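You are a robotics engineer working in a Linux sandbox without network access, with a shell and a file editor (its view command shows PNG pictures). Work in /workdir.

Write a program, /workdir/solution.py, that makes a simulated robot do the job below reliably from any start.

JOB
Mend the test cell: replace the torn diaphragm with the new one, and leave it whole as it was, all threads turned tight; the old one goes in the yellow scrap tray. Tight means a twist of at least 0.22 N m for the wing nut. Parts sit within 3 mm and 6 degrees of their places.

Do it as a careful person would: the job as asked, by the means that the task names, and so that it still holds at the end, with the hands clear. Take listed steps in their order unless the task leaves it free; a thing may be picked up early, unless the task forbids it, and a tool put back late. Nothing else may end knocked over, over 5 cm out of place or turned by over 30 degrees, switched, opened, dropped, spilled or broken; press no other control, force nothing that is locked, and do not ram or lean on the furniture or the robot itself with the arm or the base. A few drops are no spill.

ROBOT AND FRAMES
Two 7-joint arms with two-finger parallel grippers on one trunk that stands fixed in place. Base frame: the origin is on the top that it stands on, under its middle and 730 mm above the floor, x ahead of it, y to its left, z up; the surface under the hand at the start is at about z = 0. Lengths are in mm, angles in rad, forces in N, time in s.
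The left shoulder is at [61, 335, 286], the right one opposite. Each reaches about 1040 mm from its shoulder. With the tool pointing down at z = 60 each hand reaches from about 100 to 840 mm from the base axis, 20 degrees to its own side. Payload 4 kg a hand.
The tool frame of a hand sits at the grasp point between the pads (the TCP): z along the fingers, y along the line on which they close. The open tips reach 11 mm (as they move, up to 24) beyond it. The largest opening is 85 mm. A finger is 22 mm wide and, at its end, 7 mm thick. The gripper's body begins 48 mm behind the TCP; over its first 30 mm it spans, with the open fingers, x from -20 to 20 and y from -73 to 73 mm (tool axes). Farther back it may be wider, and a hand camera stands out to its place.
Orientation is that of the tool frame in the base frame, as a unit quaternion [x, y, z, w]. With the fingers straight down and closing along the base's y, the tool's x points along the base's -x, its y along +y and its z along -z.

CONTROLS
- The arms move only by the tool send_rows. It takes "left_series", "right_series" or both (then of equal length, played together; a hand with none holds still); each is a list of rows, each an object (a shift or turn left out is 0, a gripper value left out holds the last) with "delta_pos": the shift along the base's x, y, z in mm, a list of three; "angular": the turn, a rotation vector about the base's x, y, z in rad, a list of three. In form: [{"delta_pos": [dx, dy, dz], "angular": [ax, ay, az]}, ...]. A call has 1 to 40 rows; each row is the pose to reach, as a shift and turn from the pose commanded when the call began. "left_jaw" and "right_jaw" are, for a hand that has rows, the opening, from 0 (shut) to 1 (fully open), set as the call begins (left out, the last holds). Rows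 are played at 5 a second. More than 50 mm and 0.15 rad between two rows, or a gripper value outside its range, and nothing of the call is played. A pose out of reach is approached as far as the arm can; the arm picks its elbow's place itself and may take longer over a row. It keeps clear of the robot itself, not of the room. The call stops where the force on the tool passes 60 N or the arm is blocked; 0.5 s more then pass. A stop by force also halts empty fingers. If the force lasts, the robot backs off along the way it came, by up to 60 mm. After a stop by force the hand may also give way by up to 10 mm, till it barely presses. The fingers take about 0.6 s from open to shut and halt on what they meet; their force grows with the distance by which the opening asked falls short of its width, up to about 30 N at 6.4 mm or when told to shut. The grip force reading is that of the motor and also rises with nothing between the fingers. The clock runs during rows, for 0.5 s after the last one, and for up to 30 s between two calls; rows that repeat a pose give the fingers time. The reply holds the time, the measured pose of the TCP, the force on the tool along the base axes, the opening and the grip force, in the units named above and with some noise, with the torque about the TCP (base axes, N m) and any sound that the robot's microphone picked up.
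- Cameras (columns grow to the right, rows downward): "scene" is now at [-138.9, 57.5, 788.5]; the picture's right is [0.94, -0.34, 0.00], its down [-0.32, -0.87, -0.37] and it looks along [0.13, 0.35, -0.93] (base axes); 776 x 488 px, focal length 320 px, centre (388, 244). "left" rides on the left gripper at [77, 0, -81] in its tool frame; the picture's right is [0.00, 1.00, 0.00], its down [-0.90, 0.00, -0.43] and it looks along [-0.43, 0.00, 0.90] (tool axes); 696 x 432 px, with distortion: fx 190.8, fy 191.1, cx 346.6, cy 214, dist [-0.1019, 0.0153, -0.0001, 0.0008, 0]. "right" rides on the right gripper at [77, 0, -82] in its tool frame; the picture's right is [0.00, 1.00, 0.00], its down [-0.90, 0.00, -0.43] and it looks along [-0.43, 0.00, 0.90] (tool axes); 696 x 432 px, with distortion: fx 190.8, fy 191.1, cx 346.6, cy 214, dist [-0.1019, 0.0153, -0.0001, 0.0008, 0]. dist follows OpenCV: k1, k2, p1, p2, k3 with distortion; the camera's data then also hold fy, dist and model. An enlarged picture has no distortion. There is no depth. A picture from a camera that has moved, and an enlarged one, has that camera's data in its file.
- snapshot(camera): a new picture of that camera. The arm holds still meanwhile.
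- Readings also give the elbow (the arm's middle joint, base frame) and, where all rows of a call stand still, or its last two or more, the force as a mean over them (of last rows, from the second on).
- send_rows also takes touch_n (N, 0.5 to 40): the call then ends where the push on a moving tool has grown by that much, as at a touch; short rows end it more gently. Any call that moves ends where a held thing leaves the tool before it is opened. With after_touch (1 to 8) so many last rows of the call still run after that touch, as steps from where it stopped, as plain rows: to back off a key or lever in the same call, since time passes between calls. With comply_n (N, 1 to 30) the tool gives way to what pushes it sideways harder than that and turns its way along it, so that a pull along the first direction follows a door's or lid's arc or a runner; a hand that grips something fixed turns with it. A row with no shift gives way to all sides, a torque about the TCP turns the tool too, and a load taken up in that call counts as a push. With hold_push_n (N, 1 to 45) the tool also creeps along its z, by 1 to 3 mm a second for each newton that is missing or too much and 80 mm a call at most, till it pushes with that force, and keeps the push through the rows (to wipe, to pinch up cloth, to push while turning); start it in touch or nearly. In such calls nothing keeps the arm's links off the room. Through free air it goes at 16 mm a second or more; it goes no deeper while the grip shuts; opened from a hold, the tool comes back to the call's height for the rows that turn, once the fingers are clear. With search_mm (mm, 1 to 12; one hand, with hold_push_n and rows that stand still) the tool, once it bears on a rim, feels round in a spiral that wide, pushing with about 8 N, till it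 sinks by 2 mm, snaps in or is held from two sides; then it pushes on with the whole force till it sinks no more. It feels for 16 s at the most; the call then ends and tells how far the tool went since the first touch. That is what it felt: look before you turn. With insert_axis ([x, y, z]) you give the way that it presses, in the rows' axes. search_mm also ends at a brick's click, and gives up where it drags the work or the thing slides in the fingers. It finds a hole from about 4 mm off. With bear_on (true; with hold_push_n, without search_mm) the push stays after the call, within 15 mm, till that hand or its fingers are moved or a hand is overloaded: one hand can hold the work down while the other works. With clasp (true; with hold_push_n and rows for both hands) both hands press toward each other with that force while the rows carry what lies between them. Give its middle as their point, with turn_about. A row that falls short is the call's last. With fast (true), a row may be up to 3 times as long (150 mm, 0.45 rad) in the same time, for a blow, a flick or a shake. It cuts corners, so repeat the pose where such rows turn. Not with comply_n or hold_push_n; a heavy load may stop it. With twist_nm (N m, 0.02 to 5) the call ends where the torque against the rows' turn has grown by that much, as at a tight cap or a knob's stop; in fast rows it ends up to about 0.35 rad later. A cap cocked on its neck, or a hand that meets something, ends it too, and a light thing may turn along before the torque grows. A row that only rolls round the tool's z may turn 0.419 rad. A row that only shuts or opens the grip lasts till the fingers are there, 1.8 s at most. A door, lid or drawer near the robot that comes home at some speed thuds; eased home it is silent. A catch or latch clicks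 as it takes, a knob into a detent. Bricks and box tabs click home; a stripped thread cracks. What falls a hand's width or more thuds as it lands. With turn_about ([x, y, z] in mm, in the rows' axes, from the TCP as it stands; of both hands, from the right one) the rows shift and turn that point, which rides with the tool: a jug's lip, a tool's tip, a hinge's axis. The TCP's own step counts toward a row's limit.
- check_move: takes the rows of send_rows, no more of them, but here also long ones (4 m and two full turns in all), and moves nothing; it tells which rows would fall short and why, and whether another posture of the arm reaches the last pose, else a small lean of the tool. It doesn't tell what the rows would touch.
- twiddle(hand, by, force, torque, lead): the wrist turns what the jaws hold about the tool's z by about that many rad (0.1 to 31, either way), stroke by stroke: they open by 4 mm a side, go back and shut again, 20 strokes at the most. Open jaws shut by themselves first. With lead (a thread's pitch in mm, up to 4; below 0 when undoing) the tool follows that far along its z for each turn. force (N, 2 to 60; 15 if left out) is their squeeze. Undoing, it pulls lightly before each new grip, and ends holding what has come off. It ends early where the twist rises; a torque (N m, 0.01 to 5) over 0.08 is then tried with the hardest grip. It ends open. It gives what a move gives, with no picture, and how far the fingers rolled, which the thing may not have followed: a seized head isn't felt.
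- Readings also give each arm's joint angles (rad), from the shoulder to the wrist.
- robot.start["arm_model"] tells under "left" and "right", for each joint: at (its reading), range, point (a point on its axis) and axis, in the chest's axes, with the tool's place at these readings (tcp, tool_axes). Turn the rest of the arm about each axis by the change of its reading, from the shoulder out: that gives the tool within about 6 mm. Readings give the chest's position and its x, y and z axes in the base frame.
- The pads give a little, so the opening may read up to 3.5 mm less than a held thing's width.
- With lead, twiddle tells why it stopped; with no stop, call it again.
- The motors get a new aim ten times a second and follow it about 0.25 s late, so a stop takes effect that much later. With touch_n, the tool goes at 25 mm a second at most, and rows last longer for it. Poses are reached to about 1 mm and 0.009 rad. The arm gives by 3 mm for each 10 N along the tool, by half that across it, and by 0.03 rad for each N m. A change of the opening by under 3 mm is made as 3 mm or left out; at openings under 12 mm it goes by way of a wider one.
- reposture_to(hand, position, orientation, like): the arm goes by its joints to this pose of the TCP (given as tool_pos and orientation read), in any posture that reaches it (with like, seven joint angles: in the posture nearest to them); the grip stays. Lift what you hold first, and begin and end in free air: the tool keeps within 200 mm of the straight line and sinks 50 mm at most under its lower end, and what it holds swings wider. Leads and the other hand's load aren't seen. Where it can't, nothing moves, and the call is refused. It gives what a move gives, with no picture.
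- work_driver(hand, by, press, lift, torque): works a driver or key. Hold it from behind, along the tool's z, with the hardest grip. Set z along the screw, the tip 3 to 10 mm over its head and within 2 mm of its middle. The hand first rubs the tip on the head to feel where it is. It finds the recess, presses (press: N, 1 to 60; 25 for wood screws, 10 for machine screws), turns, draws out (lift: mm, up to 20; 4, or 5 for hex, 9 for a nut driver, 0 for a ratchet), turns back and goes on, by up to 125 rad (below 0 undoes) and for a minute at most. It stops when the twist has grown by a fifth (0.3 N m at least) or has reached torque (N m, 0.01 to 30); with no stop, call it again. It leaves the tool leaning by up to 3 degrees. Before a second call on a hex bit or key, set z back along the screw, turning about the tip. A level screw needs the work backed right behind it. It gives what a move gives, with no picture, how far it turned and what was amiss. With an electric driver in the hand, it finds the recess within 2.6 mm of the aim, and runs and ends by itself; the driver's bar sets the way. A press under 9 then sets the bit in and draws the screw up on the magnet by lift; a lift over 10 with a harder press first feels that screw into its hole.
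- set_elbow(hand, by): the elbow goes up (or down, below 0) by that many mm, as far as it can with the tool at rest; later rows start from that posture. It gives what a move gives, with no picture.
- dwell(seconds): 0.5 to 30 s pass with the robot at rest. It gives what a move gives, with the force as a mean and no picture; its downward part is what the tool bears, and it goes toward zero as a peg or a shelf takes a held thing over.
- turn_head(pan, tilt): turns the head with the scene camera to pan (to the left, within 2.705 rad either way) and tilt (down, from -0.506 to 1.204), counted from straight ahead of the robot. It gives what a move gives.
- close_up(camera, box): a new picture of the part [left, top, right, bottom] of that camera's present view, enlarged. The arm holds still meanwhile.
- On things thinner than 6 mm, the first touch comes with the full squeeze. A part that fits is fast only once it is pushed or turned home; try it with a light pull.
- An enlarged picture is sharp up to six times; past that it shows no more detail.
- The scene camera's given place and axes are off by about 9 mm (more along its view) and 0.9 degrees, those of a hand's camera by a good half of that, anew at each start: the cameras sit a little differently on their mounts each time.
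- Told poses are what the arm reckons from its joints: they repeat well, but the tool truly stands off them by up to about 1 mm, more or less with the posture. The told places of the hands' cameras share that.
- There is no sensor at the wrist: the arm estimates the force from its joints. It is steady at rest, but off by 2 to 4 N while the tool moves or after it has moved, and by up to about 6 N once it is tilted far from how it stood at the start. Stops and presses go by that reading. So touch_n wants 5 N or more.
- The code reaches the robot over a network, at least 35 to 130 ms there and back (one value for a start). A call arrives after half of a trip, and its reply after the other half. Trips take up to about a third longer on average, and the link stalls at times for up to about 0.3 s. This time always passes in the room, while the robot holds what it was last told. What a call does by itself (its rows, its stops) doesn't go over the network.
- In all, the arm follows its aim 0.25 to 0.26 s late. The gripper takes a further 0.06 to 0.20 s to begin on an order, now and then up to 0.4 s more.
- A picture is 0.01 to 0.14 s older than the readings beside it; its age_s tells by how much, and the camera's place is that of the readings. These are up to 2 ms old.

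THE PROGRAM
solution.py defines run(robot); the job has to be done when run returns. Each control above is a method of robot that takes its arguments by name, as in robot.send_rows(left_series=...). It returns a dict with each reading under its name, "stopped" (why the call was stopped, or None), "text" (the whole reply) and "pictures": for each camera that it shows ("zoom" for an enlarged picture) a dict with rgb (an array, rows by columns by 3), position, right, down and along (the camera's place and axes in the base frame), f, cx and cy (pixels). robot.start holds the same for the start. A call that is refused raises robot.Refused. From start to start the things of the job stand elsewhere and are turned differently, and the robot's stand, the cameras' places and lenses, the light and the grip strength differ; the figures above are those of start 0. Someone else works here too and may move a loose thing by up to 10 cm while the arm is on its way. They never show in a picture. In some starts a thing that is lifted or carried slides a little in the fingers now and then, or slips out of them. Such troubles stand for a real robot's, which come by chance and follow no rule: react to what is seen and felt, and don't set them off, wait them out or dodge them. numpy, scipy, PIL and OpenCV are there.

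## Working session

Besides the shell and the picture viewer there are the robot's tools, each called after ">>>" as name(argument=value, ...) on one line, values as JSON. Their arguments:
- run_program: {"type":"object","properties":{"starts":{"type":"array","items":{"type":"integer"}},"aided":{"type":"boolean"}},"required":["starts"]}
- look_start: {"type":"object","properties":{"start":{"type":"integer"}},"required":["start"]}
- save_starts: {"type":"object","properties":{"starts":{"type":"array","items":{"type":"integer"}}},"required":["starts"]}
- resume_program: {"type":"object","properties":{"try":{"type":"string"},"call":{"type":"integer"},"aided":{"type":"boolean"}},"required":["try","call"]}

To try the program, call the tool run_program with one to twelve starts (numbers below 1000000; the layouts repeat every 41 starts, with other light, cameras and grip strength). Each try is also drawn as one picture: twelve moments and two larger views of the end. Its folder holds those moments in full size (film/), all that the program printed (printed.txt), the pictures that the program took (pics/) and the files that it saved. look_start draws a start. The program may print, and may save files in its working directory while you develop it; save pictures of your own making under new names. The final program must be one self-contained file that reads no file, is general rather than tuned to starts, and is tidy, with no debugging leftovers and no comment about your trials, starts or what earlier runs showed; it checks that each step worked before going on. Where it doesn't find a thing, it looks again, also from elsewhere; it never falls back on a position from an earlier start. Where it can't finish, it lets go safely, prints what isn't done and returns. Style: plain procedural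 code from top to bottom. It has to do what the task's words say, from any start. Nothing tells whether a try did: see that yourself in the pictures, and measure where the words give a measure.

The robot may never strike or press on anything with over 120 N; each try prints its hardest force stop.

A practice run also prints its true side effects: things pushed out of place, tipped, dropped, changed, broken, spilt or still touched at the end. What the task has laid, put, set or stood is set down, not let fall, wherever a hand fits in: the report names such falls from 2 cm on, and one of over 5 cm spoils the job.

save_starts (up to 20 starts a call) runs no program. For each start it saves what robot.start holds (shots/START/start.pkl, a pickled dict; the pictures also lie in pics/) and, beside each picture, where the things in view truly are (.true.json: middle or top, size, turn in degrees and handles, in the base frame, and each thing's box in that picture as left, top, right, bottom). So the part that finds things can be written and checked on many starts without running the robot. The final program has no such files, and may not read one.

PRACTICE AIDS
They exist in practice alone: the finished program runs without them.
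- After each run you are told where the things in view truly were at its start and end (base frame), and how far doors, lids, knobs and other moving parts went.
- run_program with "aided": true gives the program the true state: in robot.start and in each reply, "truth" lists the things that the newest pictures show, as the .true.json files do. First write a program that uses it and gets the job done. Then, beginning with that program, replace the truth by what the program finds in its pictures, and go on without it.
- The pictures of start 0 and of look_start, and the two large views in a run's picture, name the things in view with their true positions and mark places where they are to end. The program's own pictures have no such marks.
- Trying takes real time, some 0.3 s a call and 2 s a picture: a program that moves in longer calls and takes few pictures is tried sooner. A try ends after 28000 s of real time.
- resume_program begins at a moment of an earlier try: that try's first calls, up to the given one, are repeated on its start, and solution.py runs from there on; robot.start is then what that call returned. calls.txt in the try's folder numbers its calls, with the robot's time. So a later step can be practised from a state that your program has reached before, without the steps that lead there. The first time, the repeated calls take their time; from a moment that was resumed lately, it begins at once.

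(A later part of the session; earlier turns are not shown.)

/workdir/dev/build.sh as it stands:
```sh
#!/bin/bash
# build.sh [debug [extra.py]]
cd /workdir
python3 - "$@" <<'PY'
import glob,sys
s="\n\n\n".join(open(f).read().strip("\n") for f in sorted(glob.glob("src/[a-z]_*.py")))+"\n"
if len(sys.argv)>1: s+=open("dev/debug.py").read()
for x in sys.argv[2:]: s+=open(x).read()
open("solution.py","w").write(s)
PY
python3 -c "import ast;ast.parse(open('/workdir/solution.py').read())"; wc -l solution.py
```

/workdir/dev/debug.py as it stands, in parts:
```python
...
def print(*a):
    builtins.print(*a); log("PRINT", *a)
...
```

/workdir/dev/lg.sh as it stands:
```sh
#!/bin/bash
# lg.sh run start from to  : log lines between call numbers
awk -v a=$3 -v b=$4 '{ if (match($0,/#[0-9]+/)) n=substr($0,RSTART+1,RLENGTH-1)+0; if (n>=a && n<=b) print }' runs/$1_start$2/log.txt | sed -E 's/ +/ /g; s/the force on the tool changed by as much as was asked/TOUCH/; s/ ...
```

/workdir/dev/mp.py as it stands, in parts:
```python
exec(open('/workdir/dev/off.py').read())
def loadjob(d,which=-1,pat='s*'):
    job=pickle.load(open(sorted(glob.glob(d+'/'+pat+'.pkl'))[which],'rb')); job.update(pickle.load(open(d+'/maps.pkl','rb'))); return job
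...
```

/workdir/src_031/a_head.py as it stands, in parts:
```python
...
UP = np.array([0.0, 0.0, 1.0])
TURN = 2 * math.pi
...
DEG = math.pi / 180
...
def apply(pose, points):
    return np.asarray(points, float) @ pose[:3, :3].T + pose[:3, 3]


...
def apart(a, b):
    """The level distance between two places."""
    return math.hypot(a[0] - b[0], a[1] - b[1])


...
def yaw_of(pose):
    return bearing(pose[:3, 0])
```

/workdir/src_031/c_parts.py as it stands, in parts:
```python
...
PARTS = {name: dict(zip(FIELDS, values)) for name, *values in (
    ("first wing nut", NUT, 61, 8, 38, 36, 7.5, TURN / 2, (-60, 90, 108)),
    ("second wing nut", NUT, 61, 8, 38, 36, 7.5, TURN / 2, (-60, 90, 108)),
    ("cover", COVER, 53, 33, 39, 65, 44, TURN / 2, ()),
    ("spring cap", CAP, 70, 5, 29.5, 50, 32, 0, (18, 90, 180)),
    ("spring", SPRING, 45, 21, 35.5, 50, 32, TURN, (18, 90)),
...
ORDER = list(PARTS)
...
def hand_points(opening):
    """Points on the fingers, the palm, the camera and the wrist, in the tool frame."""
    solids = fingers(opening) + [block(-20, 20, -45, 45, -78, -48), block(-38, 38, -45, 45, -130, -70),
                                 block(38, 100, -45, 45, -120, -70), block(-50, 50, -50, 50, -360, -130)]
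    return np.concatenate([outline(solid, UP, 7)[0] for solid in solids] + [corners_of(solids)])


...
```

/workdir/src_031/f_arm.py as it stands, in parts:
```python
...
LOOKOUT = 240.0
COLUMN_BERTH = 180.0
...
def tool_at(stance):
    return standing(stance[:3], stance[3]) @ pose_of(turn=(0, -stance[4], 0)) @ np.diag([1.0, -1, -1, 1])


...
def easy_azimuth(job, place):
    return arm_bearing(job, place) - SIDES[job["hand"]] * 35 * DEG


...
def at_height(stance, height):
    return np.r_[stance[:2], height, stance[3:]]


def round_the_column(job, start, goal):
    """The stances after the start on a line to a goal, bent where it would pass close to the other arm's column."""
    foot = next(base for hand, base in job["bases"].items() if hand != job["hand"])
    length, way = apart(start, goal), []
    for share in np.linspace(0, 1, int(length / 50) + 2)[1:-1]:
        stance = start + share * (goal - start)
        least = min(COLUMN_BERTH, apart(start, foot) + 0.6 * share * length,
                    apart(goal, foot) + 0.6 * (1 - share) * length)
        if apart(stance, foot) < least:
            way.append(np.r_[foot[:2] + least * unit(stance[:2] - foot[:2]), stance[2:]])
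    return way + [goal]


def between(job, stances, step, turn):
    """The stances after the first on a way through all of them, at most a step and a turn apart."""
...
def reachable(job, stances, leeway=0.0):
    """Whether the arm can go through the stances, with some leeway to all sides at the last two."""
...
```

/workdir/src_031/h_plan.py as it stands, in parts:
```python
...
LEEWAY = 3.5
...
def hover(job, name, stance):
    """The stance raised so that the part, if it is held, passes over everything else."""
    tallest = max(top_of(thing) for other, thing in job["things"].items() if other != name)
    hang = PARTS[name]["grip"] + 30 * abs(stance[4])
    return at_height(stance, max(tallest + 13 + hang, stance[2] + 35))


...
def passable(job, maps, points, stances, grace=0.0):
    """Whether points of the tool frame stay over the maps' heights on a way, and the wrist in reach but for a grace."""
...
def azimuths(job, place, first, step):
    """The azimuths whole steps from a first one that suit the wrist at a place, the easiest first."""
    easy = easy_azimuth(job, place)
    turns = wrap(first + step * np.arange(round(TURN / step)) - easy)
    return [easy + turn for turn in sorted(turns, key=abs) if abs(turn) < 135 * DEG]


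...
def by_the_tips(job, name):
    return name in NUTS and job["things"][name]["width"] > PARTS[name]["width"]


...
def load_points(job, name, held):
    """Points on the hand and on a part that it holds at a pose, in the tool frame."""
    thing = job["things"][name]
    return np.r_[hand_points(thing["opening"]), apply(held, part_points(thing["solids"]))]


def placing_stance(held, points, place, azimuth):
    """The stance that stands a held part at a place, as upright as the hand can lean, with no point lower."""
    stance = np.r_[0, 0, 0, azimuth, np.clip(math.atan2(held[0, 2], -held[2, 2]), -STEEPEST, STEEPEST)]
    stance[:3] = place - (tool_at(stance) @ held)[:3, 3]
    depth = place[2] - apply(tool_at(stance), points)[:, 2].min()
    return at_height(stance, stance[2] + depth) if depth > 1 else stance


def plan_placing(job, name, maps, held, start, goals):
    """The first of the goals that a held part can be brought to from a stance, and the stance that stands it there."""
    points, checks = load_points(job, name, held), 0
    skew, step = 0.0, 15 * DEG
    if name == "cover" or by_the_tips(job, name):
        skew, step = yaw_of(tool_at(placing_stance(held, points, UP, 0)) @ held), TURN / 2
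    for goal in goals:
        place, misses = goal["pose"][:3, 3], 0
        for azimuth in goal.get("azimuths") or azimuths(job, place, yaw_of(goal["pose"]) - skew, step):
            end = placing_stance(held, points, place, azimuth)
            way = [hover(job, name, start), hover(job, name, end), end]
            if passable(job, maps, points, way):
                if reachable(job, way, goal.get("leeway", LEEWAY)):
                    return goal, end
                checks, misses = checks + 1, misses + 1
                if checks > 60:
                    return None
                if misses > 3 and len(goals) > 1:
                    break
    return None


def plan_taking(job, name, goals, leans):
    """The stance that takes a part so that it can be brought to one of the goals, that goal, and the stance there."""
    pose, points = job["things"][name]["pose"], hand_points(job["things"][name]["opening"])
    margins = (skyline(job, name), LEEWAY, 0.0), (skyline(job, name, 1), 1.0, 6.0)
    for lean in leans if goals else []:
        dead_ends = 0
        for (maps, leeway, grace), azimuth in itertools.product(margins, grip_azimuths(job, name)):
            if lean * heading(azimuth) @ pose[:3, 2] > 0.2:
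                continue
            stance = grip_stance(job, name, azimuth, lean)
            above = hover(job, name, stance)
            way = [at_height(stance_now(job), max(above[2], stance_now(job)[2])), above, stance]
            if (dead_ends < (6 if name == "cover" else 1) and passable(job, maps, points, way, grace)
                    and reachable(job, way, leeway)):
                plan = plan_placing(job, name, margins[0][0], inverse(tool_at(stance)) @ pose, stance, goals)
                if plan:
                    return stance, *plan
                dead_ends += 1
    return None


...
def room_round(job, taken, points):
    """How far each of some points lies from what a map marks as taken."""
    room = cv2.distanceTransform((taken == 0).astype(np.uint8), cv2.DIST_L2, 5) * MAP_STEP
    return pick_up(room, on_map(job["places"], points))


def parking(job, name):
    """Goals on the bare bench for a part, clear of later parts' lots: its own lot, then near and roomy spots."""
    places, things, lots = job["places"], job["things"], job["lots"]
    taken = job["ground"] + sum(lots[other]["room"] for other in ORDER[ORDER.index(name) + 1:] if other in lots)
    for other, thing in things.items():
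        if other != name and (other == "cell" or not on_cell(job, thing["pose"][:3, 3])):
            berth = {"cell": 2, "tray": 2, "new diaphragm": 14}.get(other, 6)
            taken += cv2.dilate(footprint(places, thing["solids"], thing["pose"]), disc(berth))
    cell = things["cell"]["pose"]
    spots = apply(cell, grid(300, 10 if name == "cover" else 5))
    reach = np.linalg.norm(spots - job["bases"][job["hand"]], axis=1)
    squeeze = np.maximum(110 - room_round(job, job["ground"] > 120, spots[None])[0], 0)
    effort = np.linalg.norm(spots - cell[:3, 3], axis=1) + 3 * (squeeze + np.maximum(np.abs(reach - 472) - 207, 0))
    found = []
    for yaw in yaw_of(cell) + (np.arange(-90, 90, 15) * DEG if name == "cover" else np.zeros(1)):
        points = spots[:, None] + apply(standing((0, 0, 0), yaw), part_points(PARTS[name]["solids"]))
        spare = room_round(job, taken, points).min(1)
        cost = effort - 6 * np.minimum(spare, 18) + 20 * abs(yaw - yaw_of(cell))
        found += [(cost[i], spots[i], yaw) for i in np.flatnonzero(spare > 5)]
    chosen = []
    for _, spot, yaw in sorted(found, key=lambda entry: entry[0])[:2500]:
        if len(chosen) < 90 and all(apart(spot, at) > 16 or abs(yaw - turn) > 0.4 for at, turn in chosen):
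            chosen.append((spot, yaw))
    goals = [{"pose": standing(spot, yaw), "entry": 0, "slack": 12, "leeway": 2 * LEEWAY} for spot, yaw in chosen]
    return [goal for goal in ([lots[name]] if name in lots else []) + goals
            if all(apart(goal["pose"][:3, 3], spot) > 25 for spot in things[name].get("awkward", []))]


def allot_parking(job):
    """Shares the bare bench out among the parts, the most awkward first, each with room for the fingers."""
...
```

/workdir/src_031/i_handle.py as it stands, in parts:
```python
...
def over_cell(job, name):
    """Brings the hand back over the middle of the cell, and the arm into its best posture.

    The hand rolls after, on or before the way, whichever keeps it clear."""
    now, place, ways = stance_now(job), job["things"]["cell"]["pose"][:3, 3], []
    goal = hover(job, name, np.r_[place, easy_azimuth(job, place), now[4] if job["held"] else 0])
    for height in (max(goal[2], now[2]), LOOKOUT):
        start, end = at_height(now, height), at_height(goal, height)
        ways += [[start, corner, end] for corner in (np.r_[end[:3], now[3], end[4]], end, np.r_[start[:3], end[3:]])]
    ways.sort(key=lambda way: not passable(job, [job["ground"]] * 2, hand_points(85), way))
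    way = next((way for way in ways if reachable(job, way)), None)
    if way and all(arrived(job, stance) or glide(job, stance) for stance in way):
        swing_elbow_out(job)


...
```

```bash
cd /workdir; python3 - <<'PY'
import re
p='src/h_plan.py'; s=open(p).read()
old=s[s.index('def plan_placing('):s.index('def plan_taking(')]
new='''def placing_azimuths(job, name, level, goal):
    """The azimuths at which a part may be set on a goal, given its pose while the hand stands at azimuth nought."""
    place, yaw = goal["pose"][:3, 3], yaw_of(goal["pose"])
    aligned = azimuths(job, place, yaw - yaw_of(level), TURN / 2) if name == "cover" or by_the_tips(job, name) else []
    return goal.get("azimuths") or aligned + ([] if name == "cover" else azimuths(job, place, yaw, 15 * DEG))


def plan_placing(job, name, maps, held, start, goals):
    """The first of the goals that a held part can be brought to from a stance, and the stance that stands it there."""
    points, checks = load_points(job, name, held), 0
    level = tool_at(placing_stance(held, points, UP, 0)) @ held
    for goal in goals:
        misses = 0
        for azimuth in placing_azimuths(job, name, level, goal):
            end = placing_stance(held, points, goal["pose"][:3, 3], azimuth)
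            way = [hover(job, name, start), hover(job, name, end), end]
            if passable(job, maps, points, way):
                if reachable(job, way, goal.get("leeway", LEEWAY)):
                    return goal, end
                checks, misses = checks + 1, misses + 1
                if checks > 60:
                    return None
                if misses > 3 and len(goals) > 1:
                    break
    return None


'''
s=s.replace(old,new)
old='''    squeeze = np.maximum(110 - room_round(job, job["ground"] > 120, spots[None])[0], 0)
'''
new='''    squeeze = np.maximum(110 - room_round(job, job["ground"] > 120, spots[None])[0], 0)
    squeeze += 2 * np.maximum(COLUMN_BERTH - np.linalg.norm(spots - other_column(job), axis=1), 0)
'''
assert old in s
s=s.replace(old,new)
open(p,'w').write(s)
p='src/f_arm.py'; s=open(p).read()
old='''    foot = next(base for hand, base in job["bases"].items() if hand != job["hand"])
    length, way = apart(start, goal), []
'''
new='''    foot, length, way = other_column(job), apart(start, goal), []
'''
assert old in s
s=s.replace(old,new)
s=s.replace('''def round_the_column(''','''def other_column(job):
    return next(base for hand, base in job["bases"].items() if hand != job["hand"])


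def round_the_column(''')
open(p,'w').write(s)
p='src/i_handle.py'; s=open(p).read()
old='''    ways.sort(key=lambda way: not passable(job, [job["ground"]] * 2, hand_points(85), way))
'''
new='''    if now[2] > goal[2] - 10:
        ways.append([np.r_[goal[:2], now[2:]], at_height(goal, LOOKOUT)])
    ways.sort(key=lambda way: not passable(job, [job["ground"]] * 2, hand_points(85), way))
'''
assert old in s
s=s.replace(old,new)
s=s.replace("The hand rolls after, on or before the way, whichever keeps it clear.","The hand rolls after, on or before the way, whichever keeps it clear; where it can't rise, it goes level first.")
open(p,'w').write(s)
PY
diff -r src src_031; awk 'length>120' src/*.py; cat dev/off.py | head -40; cat dev/al.py
```

```text
diff -r src/f_arm.py src_031/f_arm.py
57,60d56
< def other_column(job):
<     return next(base for hand, base in job["bases"].items() if hand != job["hand"])
< 
< 
63c59,60
<     foot, length, way = other_column(job), apart(start, goal), []
---
>     foot = next(base for hand, base in job["bases"].items() if hand != job["hand"])
>     length, way = apart(start, goal), []
diff -r src/h_plan.py src_031/h_plan.py
116,122d115
< def placing_azimuths(job, name, level, goal):
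<     """The azimuths at which a part may be set on a goal, given its pose while the hand stands at azimuth nought."""
<     place, yaw = goal["pose"][:3, 3], yaw_of(goal["pose"])
<     aligned = azimuths(job, place, yaw - yaw_of(level), TURN / 2) if name == "cover" or by_the_tips(job, name) else []
<     return goal.get("azimuths") or aligned + ([] if name == "cover" else azimuths(job, place, yaw, 15 * DEG))
< 
< 
126c119,121
<     level = tool_at(placing_stance(held, points, UP, 0)) @ held
---
>     skew, step = 0.0, 15 * DEG
>     if name == "cover" or by_the_tips(job, name):
>         skew, step = yaw_of(tool_at(placing_stance(held, points, UP, 0)) @ held), TURN / 2
128,130c123,125
<         misses = 0
<         for azimuth in placing_azimuths(job, name, level, goal):
<             end = placing_stance(held, points, goal["pose"][:3, 3], azimuth)
---
>         place, misses = goal["pose"][:3, 3], 0
>         for azimuth in goal.get("azimuths") or azimuths(job, place, yaw_of(goal["pose"]) - skew, step):
>             end = placing_stance(held, points, place, azimuth)
202d196
<     squeeze += 2 * np.maximum(COLUMN_BERTH - np.linalg.norm(spots - other_column(job), axis=1), 0)
diff -r src/i_handle.py src_031/i_handle.py
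88c88
<     The hand rolls after, on or before the way, whichever keeps it clear; where it can't rise, it goes level first."""
---
>     The hand rolls after, on or before the way, whichever keeps it clear."""
94,95d93
<     if now[2] > goal[2] - 10:
<         ways.append([np.r_[goal[:2], now[2:]], at_height(goal, LOOKOUT)])
import pickle,json,glob,sys,time,os
from PIL import Image
for f in sorted(glob.glob('/workdir/src/[a-z]_*.py')): exec(compile(open(f).read(),f,'exec'))
np.set_printoptions(precision=2,suppress=True,linewidth=170)
def loadpic(png):
    d=json.load(open(png[:-4]+'.json')); d={k:(np.array(v) if isinstance(v,list) else v) for k,v in d.items()}
    d['rgb']=np.array(Image.open(png).convert('RGB')); return d
def draw(view,items,k=1,gap=1.0):
    im=cv2.resize(view['rgb'],None,fx=k,fy=k,interpolation=cv2.INTER_CUBIC)
    for it in items:
        P,T=seen_edges(view,it[0],it[1],it[2] if len(it)>2 else [],gap)
        for q in project(view,apply(it[1],P)): cv2.circle(im,tuple(np.round(((q+.5)*k-.5)*16).astype(int)),10,(0,255,0),-1,cv2.LINE_AA,4)
    return im
def sheet(ims,cols,sc=1.0,out='/workdir/pics/m.png'):
    ims=[cv2.resize(i,None,fx=sc,fy=sc,interpolation=cv2.INTER_AREA) for i in ims]
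    h=max(i.shape[0] for i in ims); w=max(i.shape[1] for i in ims)
    W=np.zeros((h*((len(ims)+cols-1)//cols),w*cols,3),np.uint8)
    for n,i in enumerate(ims): W[h*(n//cols):h*(n//cols)+i.shape[0],w*(n%cols):w*(n%cols)+i.shape[1]]=i
    Image.fromarray(W).save(out)
import builtins
def fit_dims(build,d,free,items,reaches=(1,.7,.5,.4,.3),gap=1.5,posefree=(1,1,0,0,0,1),prior=2.0):
    """items: list of [view,pose,others]; fits dims + per-item pose"""
    G=globals(); d=dict(d)
    def outl(dd,eye,tape):
        it=iter(tape) if tape else None
        def myint(x):
            if it is not None: return next(it)
            tape.append(builtins.int(x)); return tape[-1]
        sol=build(dd); G['int']=myint
        try: L=[outline(s,eye,gap) for s in sol]
        finally: del G['int']
        return sol,np.concatenate([l[0] for l in L]),np.concatenate([l[1] for l in L])
    pf=[i for i in range(6) if posefree[i]]
    for reach in reaches:
        n=len(free); blocks=[]
        for v,pose,others in items:
            eye=apply(inverse(pose),v['pose'][:3,3]); tape=[]
            sol,P,T=outl(d,eye,tape)
            k=in_frame(v,project(v,apply(pose,P))); k[k]=~hidden(apply(pose,P[k]),v['pose'][:3,3],[(sol,pose)]+others+v['fingers'])
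            q,nr=edges_in_picture(v,pose,P[k],T[k]); sc=pixels_per_mm(v,pose[:3,3])
exec(open('/workdir/dev/mp.py').read().split("if __name__")[0])
NC=[0]
def reachable(job,stances,leeway=0):
    NC[0]+=1
    for s in between(job,stances,100,.5)+stances[:1]:
        T=tool_at(s); p=apply(T,-155*UP); w=apply(T,-310*UP)
        if apart(p,(61,335))<140 or p[0]<-135 or (p[0]<0 and p[1]>160) or (p[1]>335 and p[0]<230) or apart(p,(0,0))<90: return False
    return True
def stance_now(job):
    c=job['things']['cell']['pose'][:3,3]; return np.r_[c[:2],240,easy_azimuth(job,c),0]
ims=[]
for s in sys.argv[2:]:
    job=loadjob('/workdir/runs/%s_start%s'%(sys.argv[1],s),0); job['lots']={}; NC[0]=0; t0=time.time()
    allot_parking(job)
    print(s,NC,round(time.time()-t0,1),{n:round(l['lean']/DEG) for n,l in job['lots'].items() if abs(l['lean'])>.01},'MISSING',[n for n in ORDER[:7] if n not in job['lots']])
    for n,l in job['lots'].items(): job['things'][n]['pose']=l['pose']
    im=mapim(job)
    for n,l in job['lots'].items():
        m=cv2.resize(l['room'],None,fx=2,fy=2,interpolation=cv2.INTER_NEAREST)[90:750,90:750]
        cv2.drawContours(im,cv2.findContours(np.ascontiguousarray(m),cv2.RETR_EXTERNAL,cv2.CHAIN_APPROX_SIMPLE)[0],-1,(0,0,0),1)
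    cv2.putText(im,s,(10,30),0,1,(255,255,255),2); ims.append(im)
sheet(ims,4,0.7)
```

```bash
cd /workdir; cat > dev/al2.py <<'PY'
import sys
SRC=sys.argv[1]
exec(open('/workdir/dev/mp.py').read().split("if __name__")[0].replace("exec(open('/workdir/dev/off.py').read())","exec(open('/workdir/dev/off.py').read().replace('/src/','/%s/'%SRC))"))
def reachable(job,stances,leeway=0):
    for s in between(job,stances,100,.5)+stances[:1]:
        T=tool_at(s); p=apply(T,-155*UP); w=apply(T,-310*UP)
        if apart(p,(61,335))<120 or p[0]<-135 or (p[0]<0 and p[1]>160) or (p[1]>335 and p[0]<230) or apart(p,(0,0))<90: return False
    return True
def stance_now(job):
    c=job['things']['cell']['pose'][:3,3]; return np.r_[c[:2],240,easy_azimuth(job,c),0]
for d in sys.argv[2:]:
    try: job=loadjob(d,0)
    except Exception: continue
    job['lots']={}
    for n,t in job['things'].items():
        if n in PARTS: job['things'][n]=dict(PARTS[n],pose=t['pose'])
    allot_parking(job)
    c=job['things']['cell']['pose'][:3,3]
    print(d[-12:],sorted(round(apart(l['pose'][:3,3],(60,330))) for n,l in job['lots'].items())[:4],'far',max(round(apart(l['pose'][:3,3],c)) for n,l in job['lots'].items()),'reach',[f(round(apart(l['pose'][:3,3],(60,-330))) for n,l in job['lots'].items()) for f in (min,max)],{n:round(l['lean']/DEG) for n,l in job['lots'].items() if abs(l['lean'])>.01},[n for n in ORDER[:7] if n not in job['lots']])
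PY
nproc; (python3 dev/al2.py src_031 runs/034_* runs/031_* runs/030_* > /tmp/a_old.txt &  python3 dev/al2.py src runs/034_* runs/031_* runs/030_* > /tmp/a_new.txt; wait); paste -d'\n' /tmp/a_old.txt /tmp/a_new.txt
```

```text
2
034_start103 [145, 146, 153, 192] far 260 reach [464, 677] {} []
034_start103 [147, 180, 181, 206] far 224 reach [449, 692] {} []
034_start105 [171, 192, 228, 229] far 166 reach [429, 623] {} []
034_start105 [180, 206, 219, 228] far 233 reach [454, 624] {} []
034_start106 [120, 145, 147, 153] far 207 reach [449, 679] {} []
034_start106 [178, 179, 250, 264] far 226 reach [361, 697] {} []
034_start107 [141, 145, 159, 256] far 202 reach [433, 679] {} []
034_start107 [173, 202, 256, 263] far 278 reach [388, 685] {} []
034_start110 [125, 145, 225, 262] far 159 reach [429, 677] {} []
034_start110 [180, 200, 248, 262] far 271 reach [323, 693] {} []
034_start111 [121, 143, 145, 203] far 259 reach [389, 677] {} []
034_start111 [143, 182, 226, 228] far 240 reach [343, 677] {} []
034_start112 [145, 186, 206, 286] far 212 reach [398, 678] {} []
034_start112 [180, 181, 191, 243] far 249 reach [398, 680] {} []
034_start113 [138, 152, 230, 265] far 154 reach [426, 669] {} []
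034_start113 [178, 203, 230, 265] far 278 reach [426, 652] {} []
034_start114 [150, 154, 189, 261] far 197 reach [431, 662] {} []
034_start114 [178, 179, 189, 262] far 202 reach [428, 690] {} []
034_start115 [130, 145, 148, 150] far 202 reach [465, 678] {} []
034_start115 [180, 182, 263, 341] far 262 reach [332, 693] {} []
/034_start95 [120, 145, 228, 228] far 314 reach [422, 627] {} []
/034_start95 [176, 228, 228, 264] far 314 reach [422, 689] {} []
/031_start68 [135, 228, 230, 240] far 246 reach [423, 673] {} []
/031_start68 [228, 230, 240, 241] far 246 reach [328, 673] {} []
/031_start70 [121, 144, 145, 202] far 256 reach [407, 678] {} []
/031_start70 [140, 180, 223, 228] far 233 reach [364, 673] {} []
/031_start71 [146, 176, 179, 266] far 184 reach [389, 678] {} []
/031_start71 [178, 182, 191, 243] far 257 reach [389, 682] {} []
/031_start72 [122, 154, 238, 266] far 216 reach [406, 673] {} []
/031_start72 [185, 229, 238, 266] far 314 reach [406, 651] {} []
/031_start73 [149, 155, 257, 265] far 184 reach [432, 661] {} []
/031_start73 [176, 182, 253, 265] far 224 reach [434, 688] {} []
/031_start74 [130, 157, 174, 269] far 262 reach [331, 675] {} []
/031_start74 [182, 199, 269, 324] far 271 reach [327, 679] {} []
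/031_start75 [128, 137, 189, 219] far 209 reach [383, 670] {} []
/031_start75 [164, 180, 209, 215] far 293 reach [436, 694] {} []
/031_start76 [172, 213, 222, 235] far 228 reach [452, 642] {'spring cap': 8} []
/031_start76 [198, 213, 222, 235] far 240 reach [452, 642] {} []
/031_start78 [143, 203, 285, 294] far 216 reach [389, 678] {} []
/031_start78 [178, 230, 264, 285] far 233 reach [389, 679] {} []
/031_start81 [210, 230, 235, 247] far 282 reach [421, 624] {} []
/031_start81 [210, 230, 235, 247] far 286 reach [421, 624] {} []
/031_start83 [130, 154, 180, 261] far 184 reach [430, 693] {} []
/031_start83 [173, 181, 257, 263] far 224 reach [387, 691] {} []
/030_start59 [130, 184, 252, 266] far 159 reach [429, 668] {} []
/030_start59 [184, 201, 252, 266] far 271 reach [429, 668] {} []
/030_start60 [150, 164, 262, 266] far 206 reach [430, 661] {} []
/030_start60 [178, 181, 264, 267] far 216 reach [387, 689] {} []
/030_start61 [137, 145, 183, 210] far 209 reach [386, 679] {} []
/030_start61 [180, 182, 197, 267] far 264 reach [386, 680] {} []
/030_start62 [145, 146, 153, 198] far 274 reach [465, 677] {} []
/030_start62 [147, 179, 181, 200] far 331 reach [481, 693] {} []
/030_start63 [124, 145, 151, 234] far 164 reach [431, 678] {} []
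/030_start63 [174, 180, 261, 264] far 164 reach [424, 684] {} []
/030_start64 [176, 196, 222, 227] far 168 reach [424, 623] {} []
/030_start64 [181, 207, 221, 222] far 233 reach [453, 623] {} []
/030_start65 [144, 148, 149, 258] far 205 reach [438, 678] {} []
/030_start65 [176, 181, 258, 262] far 224 reach [438, 682] {} []
/030_start66 [136, 146, 162, 255] far 206 reach [434, 679] {} []
/030_start66 [174, 179, 255, 262] far 251 reach [344, 686] {} []
/030_start68 [121, 227, 233, 241] far 246 reach [328, 684] {} []
/030_start68 [227, 229, 233, 241] far 248 reach [325, 684] {} []
/030_start69 [124, 145, 224, 261] far 159 reach [429, 678] {} []
/030_start69 [177, 184, 247, 261] far 265 reach [330, 689] {} []
/030_start80 [772, 911, 968, 999] far 221 reach [273, 528] {} []
/030_start80 [772, 911, 968, 999] far 221 reach [273, 528] {} []
/030_start82 [124, 151, 234, 236] far 219 reach [402, 681] {'piston': 15, 'spring': 8, 'spring cap': -8} []
/030_start82 [169, 236, 239, 248] far 313 reach [402, 667] {'piston': 15} []
```

```bash
cd /workdir; dev/build.sh debug; SLIP=0.02 MISS=0.1 python3 dev/mock.py 0 36 2>&1 | tail; grep -c -E "DEBUGERR|Traceback" /tmp/mk/log.txt; dev/lg.sh 034 111 528 670 170 | grep -v CHK | head -50; sed -n 528,534p runs/034_start111/calls.txt; cat dev/harness.py
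```

```text
1870 solution.py
The first wing nut has slipped out of the fingers.
The test cell is mended and the torn diaphragm lies in the tray.
0 469 107 3073 13.1
The spring has slipped out of the fingers.
Stopped: the second wing nut doesn't sit on the cover. Not done: tighten the wing nuts.
36 472 78 3149 12.1
0
 #528 send14 t882 [203.1 203.8 98.7] az15.4 F [3.4, 0.3, -0.1] Tz -0.01 o 7.9 e586 j3 0.13 j7 -0.95 {'twist_nm': 0.45} 
 #529 send2 t883 [202.2 203.3 99. ] az15.7 F [0.7, -2.1, -0.9] Tz -0.14 o 48.5 e586 j3 0.12 j7 -0.95 
 #530 send4 t884 [201.7 203.1 98.6] az51.2 F [0.6, -2.0, -0.1] Tz -0.16 o 48.5 e587 j3 -0.04 j7 -0.44 
 #531 send1 t885 [201.9 203.3 142.8] az51.1 F [0.5, -0.8, 0.9] Tz -0.06 o 48.5 e603 j3 -0.04 j7 -0.44 
 < run_down ['second wing nut'] #531 False z 61.00 cpu 0.4
 > start_thread ['first wing nut'] #531
 > pick ['first wing nut', 'on_stud'] #531
 > over_cell ['first wing nut'] #531
 #533 send2 t886 [154.7 154.6 143.1] az50.9 F [1.0, -0.2, 0.7] Tz -0.19 o 48.5 e633 j3 -0.05 j7 -0.52 
 #534 send1 t887 [153.9 155.9 141.8] az44.2 F [1.3, -1.5, 0.9] Tz -0.14 o 48.5 e632 j3 -0.02 j7 -0.62 
 #535 send3 t888 [153.8 155.4 240.7] az44.2 F [1.3, -0.9, -0.3] Tz -0.06 o 48.5 e656 j3 -0.03 j7 -0.62 
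 #536 repo0 t891 [154.3 155.4 240.2] az44.2 F [0.4, -1.9, -0.4] Tz -0.13 o 48.5 e634 j3 -0.75 j7 -0.95 
 < over_cell ['first wing nut'] #536 False checks 1 cpu 0.1
 < plan_taking ['first wing nut'] #538 (([ 96.85, 190.68, 38. , -0.51, 0. ]), ([106.26, 106.9 , 106. , 1.05, -0. ])) checks 2 cpu 0.1
 #539 send10 t894 [ 96.7 190.8 142.6] az-29.5 F [0.9, -1.8, -0.2] Tz -0.13 o 36.5 e610 j3 -0.37 j7 -2.23 
 < locate ['first wing nut'] #540 0.534 q [0.53, 0.51, 0.3] at [ 97.02 191.01 0. ] err [-0.98 0.01 0. ] yaw -30.8 true -30.0 tilt 0/0.0 cpu 0.9
 #541 send2 t896 [ 96.3 191. 67.5] az-30.4 F [0.0, -1.4, 0.1] Tz 0.01 o 36.5 e583 j3 -0.31 j7 -2.27 
 #542 send2 t897 [ 97.3 190.6 57.9] az-31.3 F [1.3, -1.0, 0.9] Tz 0.05 o 36.5 e577 j3 -0.31 j7 -2.28 {'touch_n': 12} 
 #543 send4 t898 [ 96.9 190.8 37.9] az-30.9 F [-0.1, -0.3, 2.0] Tz 0.02 o 36.5 e568 j3 -0.29 j7 -2.28 {'touch_n': 12} 
 #544 send3 t900 [ 97.1 190.7 38. ] az-30.9 F [0.1, -0.6, 1.4] Tz -0.03 o 0.0 e567 j3 -0.31 j7 -2.29 
 #545 send2 t901 [ 97.1 190.7 38. ] az-30.9 F [-0.1, -0.7, 1.3] Tz -0.03 o 36.0 e567 j3 -0.31 j7 -2.29 
 #546 send3 t903 [ 96.9 190.7 142.8] az-30.9 F [1.1, -2.1, -1.2] Tz -0.06 o 36.0 e613 j3 -0.35 j7 -2.24 
 < pick ['first wing nut', 'on_stud'] #546 False checks 3 cpu 1.0
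 > pick ['first wing nut', 'on_stud'] #546
 #548 send1 t904 [ 97.2 190.6 150.1] az-30.9 F [0.5, -0.7, -1.3] Tz -0.19 o 36.0 e615 j3 -0.35 j7 -2.23 
 #549 send11 t907 [ 65.7 153.1 240.2] az50.9 F [1.0, -0.8, 0.3] Tz -0.26 o 85.2 e639 j3 -0.79 j7 -1.02 
 #550 TRUTH wing nut [42.0, 263.0, 14.0] yaw -33.0 tilt 0
 < strays ['first wing nut'] #550 True [([ 37., 255.]), ([70., 78.])] cpu 0.2
 < locate ['first wing nut'] #551 0.276 q [0.28, 0.24, 0.24, 0.31, 0.28, 0.31] at [101.8 161.26 -0. ] err [ 59.8 -101.74 -0. ] yaw 46.8 true -33.0 tilt 0/0.0 cpu 8.5
 < locate ['first wing nut'] #552 0.45 q [0.43, 0.45, 0.25, 0.46, 0.37, 0.2] at [ 40.11 262.94 0. ] err [-1.89 -0.06 0. ] yaw 146.6 true -33.0 tilt 0/0.0 cpu 8.6
 < locate ['first wing nut'] #553 0.0 q [0.14, 0.11, 0.14, 0.23, 0.2, 0.21] at [70.39 77.81 0. ] err [ 28.39 -185.19 0. ] yaw 135.0 true -33.0 tilt 0/0.0 cpu 7.3
 < plan_taking ['first wing nut'] #553 False cpu 0.0
 < plan_taking ['first wing nut'] #553 False cpu 0.1
 < plan_taking ['first wing nut'] #575 False checks 22 cpu 0.5
 > over_cell ['first wing nut'] #575
 #577 send2 t936 [153.7 154.5 238.7] az51.2 F [-0.6, -0.8, 0.3] Tz -0.21 o 85.2 e631 j3 -0.79 j7 -0.84 
 #578 send1 t937 [154.5 155.7 241.7] az43.8 F [0.0, -2.3, -1.3] Tz -0.16 o 85.2 e634 j3 -0.76 j7 -0.96 
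 < over_cell ['first wing nut'] #578 False checks 1 cpu 0.0
 < plan_taking ['first wing nut'] #578 False cpu 0.0
 < plan_taking ['first wing nut'] #578 False cpu 0.1
 < plan_taking ['first wing nut'] #600 False checks 22 cpu 0.5
 < plan_taking ['first wing nut'] #600 False cpu 0.0
 < plan_taking ['first wing nut'] #600 False cpu 0.0
 < plan_taking ['first wing nut'] #602 (([105.19, 158.07, 42.47, 2.39, 0.26]), ([ 79.73, 179.97, 42.47, 2.36, 0.26])) checks 2 cpu 0.1
 #603 send13 t945 [105.1 158.4 149.1] az137.1 F [1.0, -1.6, 1.7] Tz -0.01 o 54.0 e563 j3 -1.20 j7 0.34 
 < locate ['first wing nut'] #604 0.0 q [0.16, 0.18, 0.17] at [101.8 161.26 -0. ] err [ 59.8 -101.74 -0. ] yaw 46.8 true -33.0 tilt 0/0.0 cpu 0.7
 #606 send11 t948 [ -7.7 107.9 240.3] az59.8 F [1.8, -1.0, -0.7] Tz -0.09 o 85.2 e655 j3 -0.83 j7 -1.04 
 #607 TRUTH blanking plug [-266.0, -113.0, 12.0] yaw -138.0 tilt 0
 #607 TRUTH square bung [-220.0, -161.0, 9.0] yaw -125.0 tilt 0
 < strays ['first wing nut'] #607 True [([ 43., 252.]), ([-134., -22.])] cpu 0.2
528 881.5 s send_rows
529 882.9 s send_rows
530 884.3 s send_rows
531 885.2 s send_rows
532 885.3 s check_move
533 886.5 s send_rows
534 887.3 s send_rows

def topple(job, name, take=30, put=42, height=0):
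    G = globals(); thing = job["things"][name]; pf, ps = plan_fetching, placing_stance
    log("######## TOPPLE", name, take, put, height)
    def pf2(job, name, goals_of):
        thing.update(PARTS[name]); plan = plan_taking(job, name, parking(job, name), [take * DEG, -take * DEG, 0.])
        return plan and (plan[0], False)
    G["plan_fetching"] = pf2
    try: ok = pick(job, name, parking)
    finally: G["plan_fetching"] = pf
    side = 1 if stance_now(job)[4] < 0.05 else -1
    def ps2(held, points, place, azimuth):
        stance = np.r_[0, 0, 0, azimuth, side * put * DEG]
        stance[:3] = place - (tool_at(stance) @ held)[:3, 3]
        return at_height(stance, stance[2] + place[2] - apply(tool_at(stance), points)[:, 2].min() + height)
    G["placing_stance"] = ps2
    try: goal = bring(job, name, parking)
    finally: G["placing_stance"] = ps
    if goal: release(job, name, goal); thing["lost"] = True
    log("######## RECOVER", name)
def trial(job, name, **k):
    try:
        topple(job, name, **k); carry(job, name, parking); print("RECOVERED", name)
    except Trouble as t:
        print("TROUBLE", name, t); job["held"] = None; send(job, STILL * 3, 85); rise(job, 150)
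```

```bash
cd /workdir; ls runs/034_start103/s0*; python3 dev/res.py 034_start111 531 546 'job["things"]["first wing nut"]["lost"]=True; start_thread(job,"first wing nut"); print("STARTED")'
```

```text
runs/034_start103/s0053_reach_nut.pkl
runs/034_start103/s0053_unscrew.pkl
runs/034_start103/s0119_carry.pkl
runs/034_start103/s0129_reach_nut.pkl
runs/034_start103/s0129_unscrew.pkl
runs/034_start103/s0205_carry.pkl
runs/034_start103/s0216_carry.pkl
runs/034_start103/s0241_carry.pkl
runs/034_start103/s0262_carry.pkl
runs/034_start103/s0282_carry.pkl
runs/034_start103/s0303_carry.pkl
runs/034_start103/s0324_carry.pkl
runs/034_start103/s0350_carry.pkl
runs/034_start103/s0376_carry.pkl
runs/034_start103/s0396_carry.pkl
runs/034_start103/s0417_carry.pkl
runs/034_start103/s0459_carry.pkl
runs/034_start103/s0480_carry.pkl
runs/034_start103/s0501_start_thread.pkl
runs/034_start103/s0570_start_thread.pkl
runs/034_start103/s0650_reach_nut.pkl
runs/034_start103/s0667_reach_nut.pkl
runs/034_start103/s0681_clear_away.pkl
1909 solution.py
```

>>> resume_program(try="034_start111", call=546, aided=true)

```text
start 111: the program ran to its end; ended at 1017 s after 68 calls; force stops 0; side effects: none; picture: runs/036_start111/film.png
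truly, at the start (base frame, mm): new diaphragm middle [31.0, 178.0, 10.0], turned 30.0 degrees; clamp ring middle [156.0, 156.0, 46.0], turned -135.0 degrees; cell cover middle [156.0, 156.0, 72.0], turned -135.0 degrees; wing nut middle [204.0, 204.0, 75.0], turned -135.0 degrees; wing nut middle [107.0, 107.0, 75.0], turned -135.0 degrees; yellow scrap tray top [322.0, 279.0, 4.0], turned -135.0 degrees; leaflet middle [367.0, 38.0, 133.0], turned -128.0 degrees; air hose middle [459.0, 516.0, 3.0]; air hose middle [388.0, 586.0, 3.0]; hose plug middle [542.0, 567.0, 8.0], turned -32.0 degrees; hose plug middle [511.0, 598.0, 8.0], turned 103.0 degrees; hose plug middle [471.0, 638.0, 8.0], turned -19.0 degrees; hose plug middle [440.0, 669.0, 8.0], turned 122.0 degrees; scrap tray middle [322.0, 279.0, 14.0], turned -135.0 degrees
truly, at the end (base frame, mm): cell cover middle [156.0, 156.0, 72.0], turned -135.0 degrees; wing nut middle [204.0, 204.0, 75.0], turned -164.0 degrees; wing nut middle [42.0, 263.0, 14.0], turned -33.0 degrees; torn diaphragm middle [323.0, 280.0, 14.0], turned -150.0 degrees; yellow scrap tray top [322.0, 279.0, 4.0], turned -135.0 degrees; leaflet middle [367.0, 38.0, 133.0], turned -128.0 degrees; scrap tray middle [322.0, 279.0, 14.0], turned -135.0 degrees; hose plug middle [440.0, 669.0, 8.0], turned 122.0 degrees; air hose middle [388.0, 586.0, 3.0]; hose plug middle [471.0, 638.0, 8.0], turned -19.0 degrees
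TROUBLE the first wing nut was not found within reach
```

```bash
cd /workdir; dev/lg.sh 036 111 0 900 330 | head -90
```

```text
 > start_thread ['first wing nut'] #546
 > pick ['first wing nut', 'on_stud'] #546
 #548 send1 t904 [ 97. 190.9 150.1] az-30.9 F [0.5, -0.9, -0.8] Tz -0.11 o 36.0 e615 j3 -0.35 j7 -2.23 
 #549 send11 t906 [ 65.6 151.8 239.5] az51.2 F [0.9, -0.9, 0.0] Tz -0.19 o 85.2 e638 j3 -0.80 j7 -1.02 
 #550 TRUTH wing nut [42.0, 263.0, 14.0] yaw -33.0 tilt 0
 #550 TRUTH hose plug [440.0, 669.0, 8.0] yaw 122.0 tilt 90
 #550 TRUTH hose plug [471.0, 638.0, 8.0] yaw -19.0 tilt 90
 < strays ['first wing nut'] #550 True [([ 43., 253.]), ([242., 240.])] cpu 0.2
 < locate ['first wing nut'] #551 0.468 q [0.28, 0.24, 0.23, 0.47, 0.33, 0.33] at [114.58 177.05 9.49] err [-79.51 -36.79 -64.53] yaw 45.2 true -164.0 tilt 0/86.0 cpu 6.3
 < locate ['first wing nut'] #552 0.445 q [0.44, 0.31, 0.34, 0.42, 0.24, 0.33] at [ 40.27 262.98 0. ] err [-1.73 -0.02 0. ] yaw 148.1 true -33.0 tilt 0/0.0 cpu 5.6
 < locate ['first wing nut'] #553 0.386 q [0.04, 0.06, 0.0, 0.39, 0.24, 0.21] at [221.08 241.88 11.96] err [ 7.58 28.23 -66.6 ] yaw -44.8 true -164.0 tilt 0/104.7 cpu 5.7
 #555 CHK 38 [ 84.03 190.49 163.99] az165 lean42 right hand would fall short: row 22, 23, 24, 29, 35, 36, 37 (row 22: the arm would meet the other arm; short by 4.0 mm and 0.087 rad; another posture of the arm reaches the last pose)
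 < plan_taking ['first wing nut'] #556 (([138.19, 153.6 , 30.93, 2.36, 0.63]), ([ 30.63, 151.31, 38.32, 3.14, -0.73])) checks 3 cpu 0.1
 #557 send13 t928 [138.5 154. 160.9] az135.1 F [-0.2, -3.5, 2.3] Tz -0.26 o 55.2 e505 j3 -1.38 j7 0.49 
 < locate ['first wing nut'] #558 0.0 q [0.0, 0.0, 0.0] at [114.58 177.05 9.49] err [-79.51 -36.79 -64.53] yaw 45.2 true -164.0 tilt 0/86.0 cpu 0.1
 < plan_taking ['first wing nut'] #558 False cpu 0.0
 < plan_taking ['first wing nut'] #558 False cpu 0.1
 #559 CHK 30 [ 33.53 251.18 165.56] az58 lean45 right hand would fall short: row 11, 12, 13, 14, 15, 16, 17, 18, 19, 20, 21, 22, 23, 24, 25, 26, 27, 28, 29, 30 (row 11: the arm would meet the robot's body; short by 4.0 mm and 0.035 rad; no clear posture reaches the last pose from here; it does with the tool
 < plan_taking ['first wing nut'] #559 False checks 1 cpu 0.0
 > over_cell ['first wing nut'] #559
 #561 send5 t931 [153.2 155.4 160.7] az135.2 F [0.9, -1.7, 0.9] Tz -0.15 o 55.2 e563 j3 -1.12 j7 0.34 
 #562 send13 t934 [154.9 155.3 161. ] az44.0 F [0.8, -1.1, 0.9] Tz -0.08 o 55.2 e609 j3 -0.74 j7 -1.02 
 < over_cell ['first wing nut'] #562 False checks 1 cpu 0.0
 < plan_taking ['first wing nut'] #562 False cpu 0.0
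 < plan_taking ['first wing nut'] #562 False cpu 0.1
 #563 CHK 26 [ 33.53 251.18 165.56] az58 lean45 right hand would fall short: row 9, 10, 11, 12, 13, 14, 15, 16, 17, 18, 19, 20, 21, 22, 23, 24, 25, 26 (row 9: the arm would meet the robot's body; short by 14.0 mm and 0.07 rad; no clear posture reaches the last pose from here; it does with the tool turned by
 < plan_taking ['first wing nut'] #563 False checks 1 cpu 0.1
 < plan_taking ['first wing nut'] #565 (([196.68, 217.16, 26.3 , 0.79, 0.79]), ([ 32.19, 151.41, 38.31, 3.14, -0.73])) checks 2 cpu 0.1
 #566 send7 t938 [196.4 216.9 165.4] az44.7 F [0.5, -1.9, 1.3] Tz 0.06 o 55.2 e644 j3 -0.17 j7 -2.24 
 < locate ['first wing nut'] #567 0.0 q [0.23, 0.15, 0.19] at [221.08 241.88 11.96] err [ 7.58 28.23 -66.6 ] yaw -44.8 true -164.0 tilt 0/104.7 cpu 0.3
 #569 send9 t941 [ -7.7 106.9 240.5] az60.3 F [1.4, -1.0, 0.9] Tz -0.08 o 85.2 e657 j3 -0.83 j7 -1.03 
 #570 TRUTH stud cap [-172.0, -113.0, 12.0] yaw -133.0 tilt 0
 #570 TRUTH blanking plug [-266.0, -113.0, 12.0] yaw -138.0 tilt 0
 #570 TRUTH square bung [-315.0, -67.0, 9.0] yaw -136.0 tilt 0
 < strays ['first wing nut'] #570 True [([ 42., 250.]), ([-132., -23.])] cpu 0.2
 < locate ['first wing nut'] #571 0.496 q [0.0, 0.0, 0.0, 0.48, 0.49, 0.5] at [132.43 159.45 9.34] err [-81.51 -34.7 -65.94] yaw -134.7 true -164.0 tilt 0/91.2 cpu 5.1
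 < locate ['first wing nut'] #572 0.485 q [0.49, 0.3, 0.16, 0.49, 0.29, 0.21] at [ 40.69 263.19 0. ] err [-1.31 0.19 0. ] yaw -32.5 true -33.0 tilt 0/0.0 cpu 5.6
 < plan_taking ['first wing nut'] #572 False cpu 0.0
 > over_cell ['first wing nut'] #572
 #574 send4 t954 [155.1 155.4 240.2] az60.3 F [-1.2, -1.8, 1.5] Tz -0.08 o 85.2 e630 j3 -0.80 j7 -0.68 
 #575 send3 t955 [153.6 155.3 241.2] az43.9 F [0.6, -1.0, -0.9] Tz -0.11 o 85.2 e636 j3 -0.72 j7 -0.94 
 < over_cell ['first wing nut'] #575 False checks 1 cpu 0.0
 < plan_taking ['first wing nut'] #575 False cpu 0.0
 < plan_taking ['first wing nut'] #575 False cpu 0.0
 < plan_taking ['first wing nut'] #575 False cpu 0.1
 #576 CHK 26 [ 33.84 251.46 165.56] az57 lean45 right hand would fall short: row 9, 23 (row 9: the arm would meet the robot's body; short by 15.0 mm and 0.07 rad; no clear posture reaches the last pose from here; it does with the tool turned by [0.105, 0.157, 0.192] rad about the base axes)
 < plan_taking ['first wing nut'] #576 False checks 1 cpu 0.1
 > over_cell ['first wing nut'] #576
 < over_cell ['first wing nut'] #577 False checks 1 cpu 0.0
 < plan_taking ['first wing nut'] #577 False cpu 0.0
 < plan_taking ['first wing nut'] #577 False cpu 0.1
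 #578 CHK 26 [ 33.84 251.46 165.56] az57 lean45 right hand would fall short: row 9, 23 (row 9: the arm would meet the robot's body; short by 15.0 mm and 0.07 rad; no clear posture reaches the last pose from here; it does with the tool turned by [0.105, 0.157, 0.192] rad about the base axes)
 < plan_taking ['first wing nut'] #578 False checks 1 cpu 0.1
 #580 send3 t959 [101.6 75.6 239.4] az44.9 F [1.3, -0.1, 0.1] Tz -0.1 o 85.2 e674 j3 -0.78 j7 -0.99 
 < strays ['first wing nut'] #581 True [([ 52., 248.]), ([269., 210.])] cpu 0.2
 < locate ['first wing nut'] #582 0.81 q [0.59, 0.31, 0.3, 0.31, 0.28, 0.81] at [121.69 185. 12.13] err [-72.53 -28.61 -65.69] yaw 45.5 true -164.0 tilt 0/101.6 cpu 5.6
 < locate ['first wing nut'] #583 0.454 q [0.45, 0.24, 0.24, 0.51, 0.25, 0.29] at [ 39.78 263.12 0. ] err [-2.22 0.12 0. ] yaw -32.6 true -33.0 tilt 0/0.0 cpu 5.1
 < locate ['first wing nut'] #584 0.381 q [0.32, 0.24, 0.2, 0.35, 0.37, 0.38] at [244.51 188.3 8.22] err [ 31.61 -24.13 -60.02] yaw 53.4 true -164.0 tilt 0/61.1 cpu 7.1
 < plan_taking ['first wing nut'] #586 (([145.13, 161.97, 27.65, 2.36, 0.63]), ([ 36.34, 151.34, 39.16, 3.14, -0.73])) checks 2 cpu 0.1
 #587 send14 t981 [145.6 162.3 160.8] az135.7 F [1.2, -2.8, 0.9] Tz -0.25 o 55.2 e507 j3 -1.36 j7 0.55 
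 < locate ['first wing nut'] #588 0.374 q [0.37, 0.37, 0.37] at [117.69 180.46 12.17] err [-76.33 -33.11 -65.05] yaw 46.1 true -164.0 tilt 0/99.1 cpu 0.1
 < plan_taking ['first wing nut'] #590 (([141.53, 157.58, 28.41, 2.38, 0.63]), ([ 35.68, 151.34, 39.1 , 3.14, -0.73])) checks 2 cpu 0.1
 #591 send1 t983 [140.4 157.1 160.9] az136.1 F [1.8, -0.7, -0.3] Tz 0.0 o 55.2 e507 j3 -1.36 j7 0.55 
 < locate ['first wing nut'] #592 0.949 q [0.92, 0.95, 0.91] at [122.96 176.49 12.16] err [-71.07 -37.32 -63.55] yaw 45.5 true -164.0 tilt 0/92.9 cpu 0.2
 < plan_taking ['first wing nut'] #594 (([146.7 , 153.13, 30.86, 2.36, 0.63]), ([ 33.32, 151.32, 38.89, 3.14, -0.73])) checks 2 cpu 0.1
 #595 send1 t985 [146.6 153.2 160.8] az135.6 F [0.1, -1.9, 0.4] Tz -0.23 o 55.2 e506 j3 -1.36 j7 0.56 
 < locate ['first wing nut'] #596 0.0 q [] at [122.96 176.49 12.16] err [-71.07 -37.32 -63.55] yaw 45.5 true -164.0 tilt 0/92.9 cpu 0.0
 < plan_taking ['first wing nut'] #596 False cpu 0.0
 < plan_taking ['first wing nut'] #596 False cpu 0.1
 #597 CHK 30 [ 32.93 251.39 165.56] az57 lean45 right hand would fall short: row 11, 12, 13, 14, 15, 16, 17, 18, 19, 20, 21, 22, 23, 24, 25, 26, 27, 28, 29, 30 (row 11: the arm would meet the robot's body; short by 4.0 mm and 0.035 rad; no clear posture reaches the last pose from here; it does with the tool
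 < plan_taking ['first wing nut'] #597 False checks 1 cpu 0.1
 > over_cell ['first wing nut'] #597
 #599 send5 t988 [155.7 155.5 161.8] az135.3 F [-1.4, -1.4, -0.1] Tz -0.13 o 55.2 e572 j3 -1.07 j7 0.37 
 #600 send13 t991 [153. 155. 159.8] az44.2 F [0.7, -2.1, 1.3] Tz -0.03 o 55.2 e615 j3 -0.69 j7 -1.00 
 < over_cell ['first wing nut'] #600 False checks 1 cpu 0.1
 < plan_taking ['first wing nut'] #600 False cpu 0.0
 < plan_taking ['first wing nut'] #600 False cpu 0.0
 #601 CHK 26 [ 32.93 251.39 165.56] az57 lean45 right hand would fall short: row 9, 23 (row 9: the arm would meet the robot's body; short by 13.0 mm and 0.07 rad; no clear posture reaches the last pose from here; it does with the tool turned by [0.105, 0.157, 0.192] rad about the base axes)
 < plan_taking ['first wing nut'] #601 False checks 1 cpu 0.0
 < plan_taking ['first wing nut'] #601 False cpu 0.0
 > over_cell ['first wing nut'] #601
 < over_cell ['first wing nut'] #602 False checks 1 cpu 0.0
 < plan_taking ['first wing nut'] #602 False cpu 0.0
 #604 send9 t995 [152.2 222.8 239.6] az107.8 F [-0.1, -2.2, -1.0] Tz -0.11 o 85.2 e575 j3 -0.96 j7 0.06 
 < strays ['first wing nut'] #605 True [([266., 328.]), ([ 53., 255.])] cpu 0.2
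 < locate ['first wing nut'] #606 0.462 q [0.24, 0.2, 0.2, 0.46, 0.43, 0.43] at [132.8 161.06 9.24] err [-81.06 -33.01 -66.31] yaw -135.3 true -164.0 tilt 0/92.3 cpu 7.3
 < locate ['first wing nut'] #607 0.521 q [0.52, 0.52, 0.21, 0.56, 0.57, 0.21] at [ 39.58 262.02 -0. ] err [-2.42 -0.98 -0. ] yaw -32.5 true -33.0 tilt 0/0.0 cpu 5.2
 < plan_taking ['first wing nut'] #607 False cpu 0.0
 < plan_taking ['first wing nut'] #607 False cpu 0.0
 #608 CHK 30 [ 32.74 250.29 165.56] az57 lean45 right hand would fall short: row 12, 13, 14, 15, 16, 17, 18, 19, 20, 21, 22, 23, 24, 25, 26, 27, 28, 29, 30 (row 12: the arm would meet the robot's body; short by 4.0 mm and 0.017 rad; no clear posture reaches the last pose from here; it does with the tool tur
```

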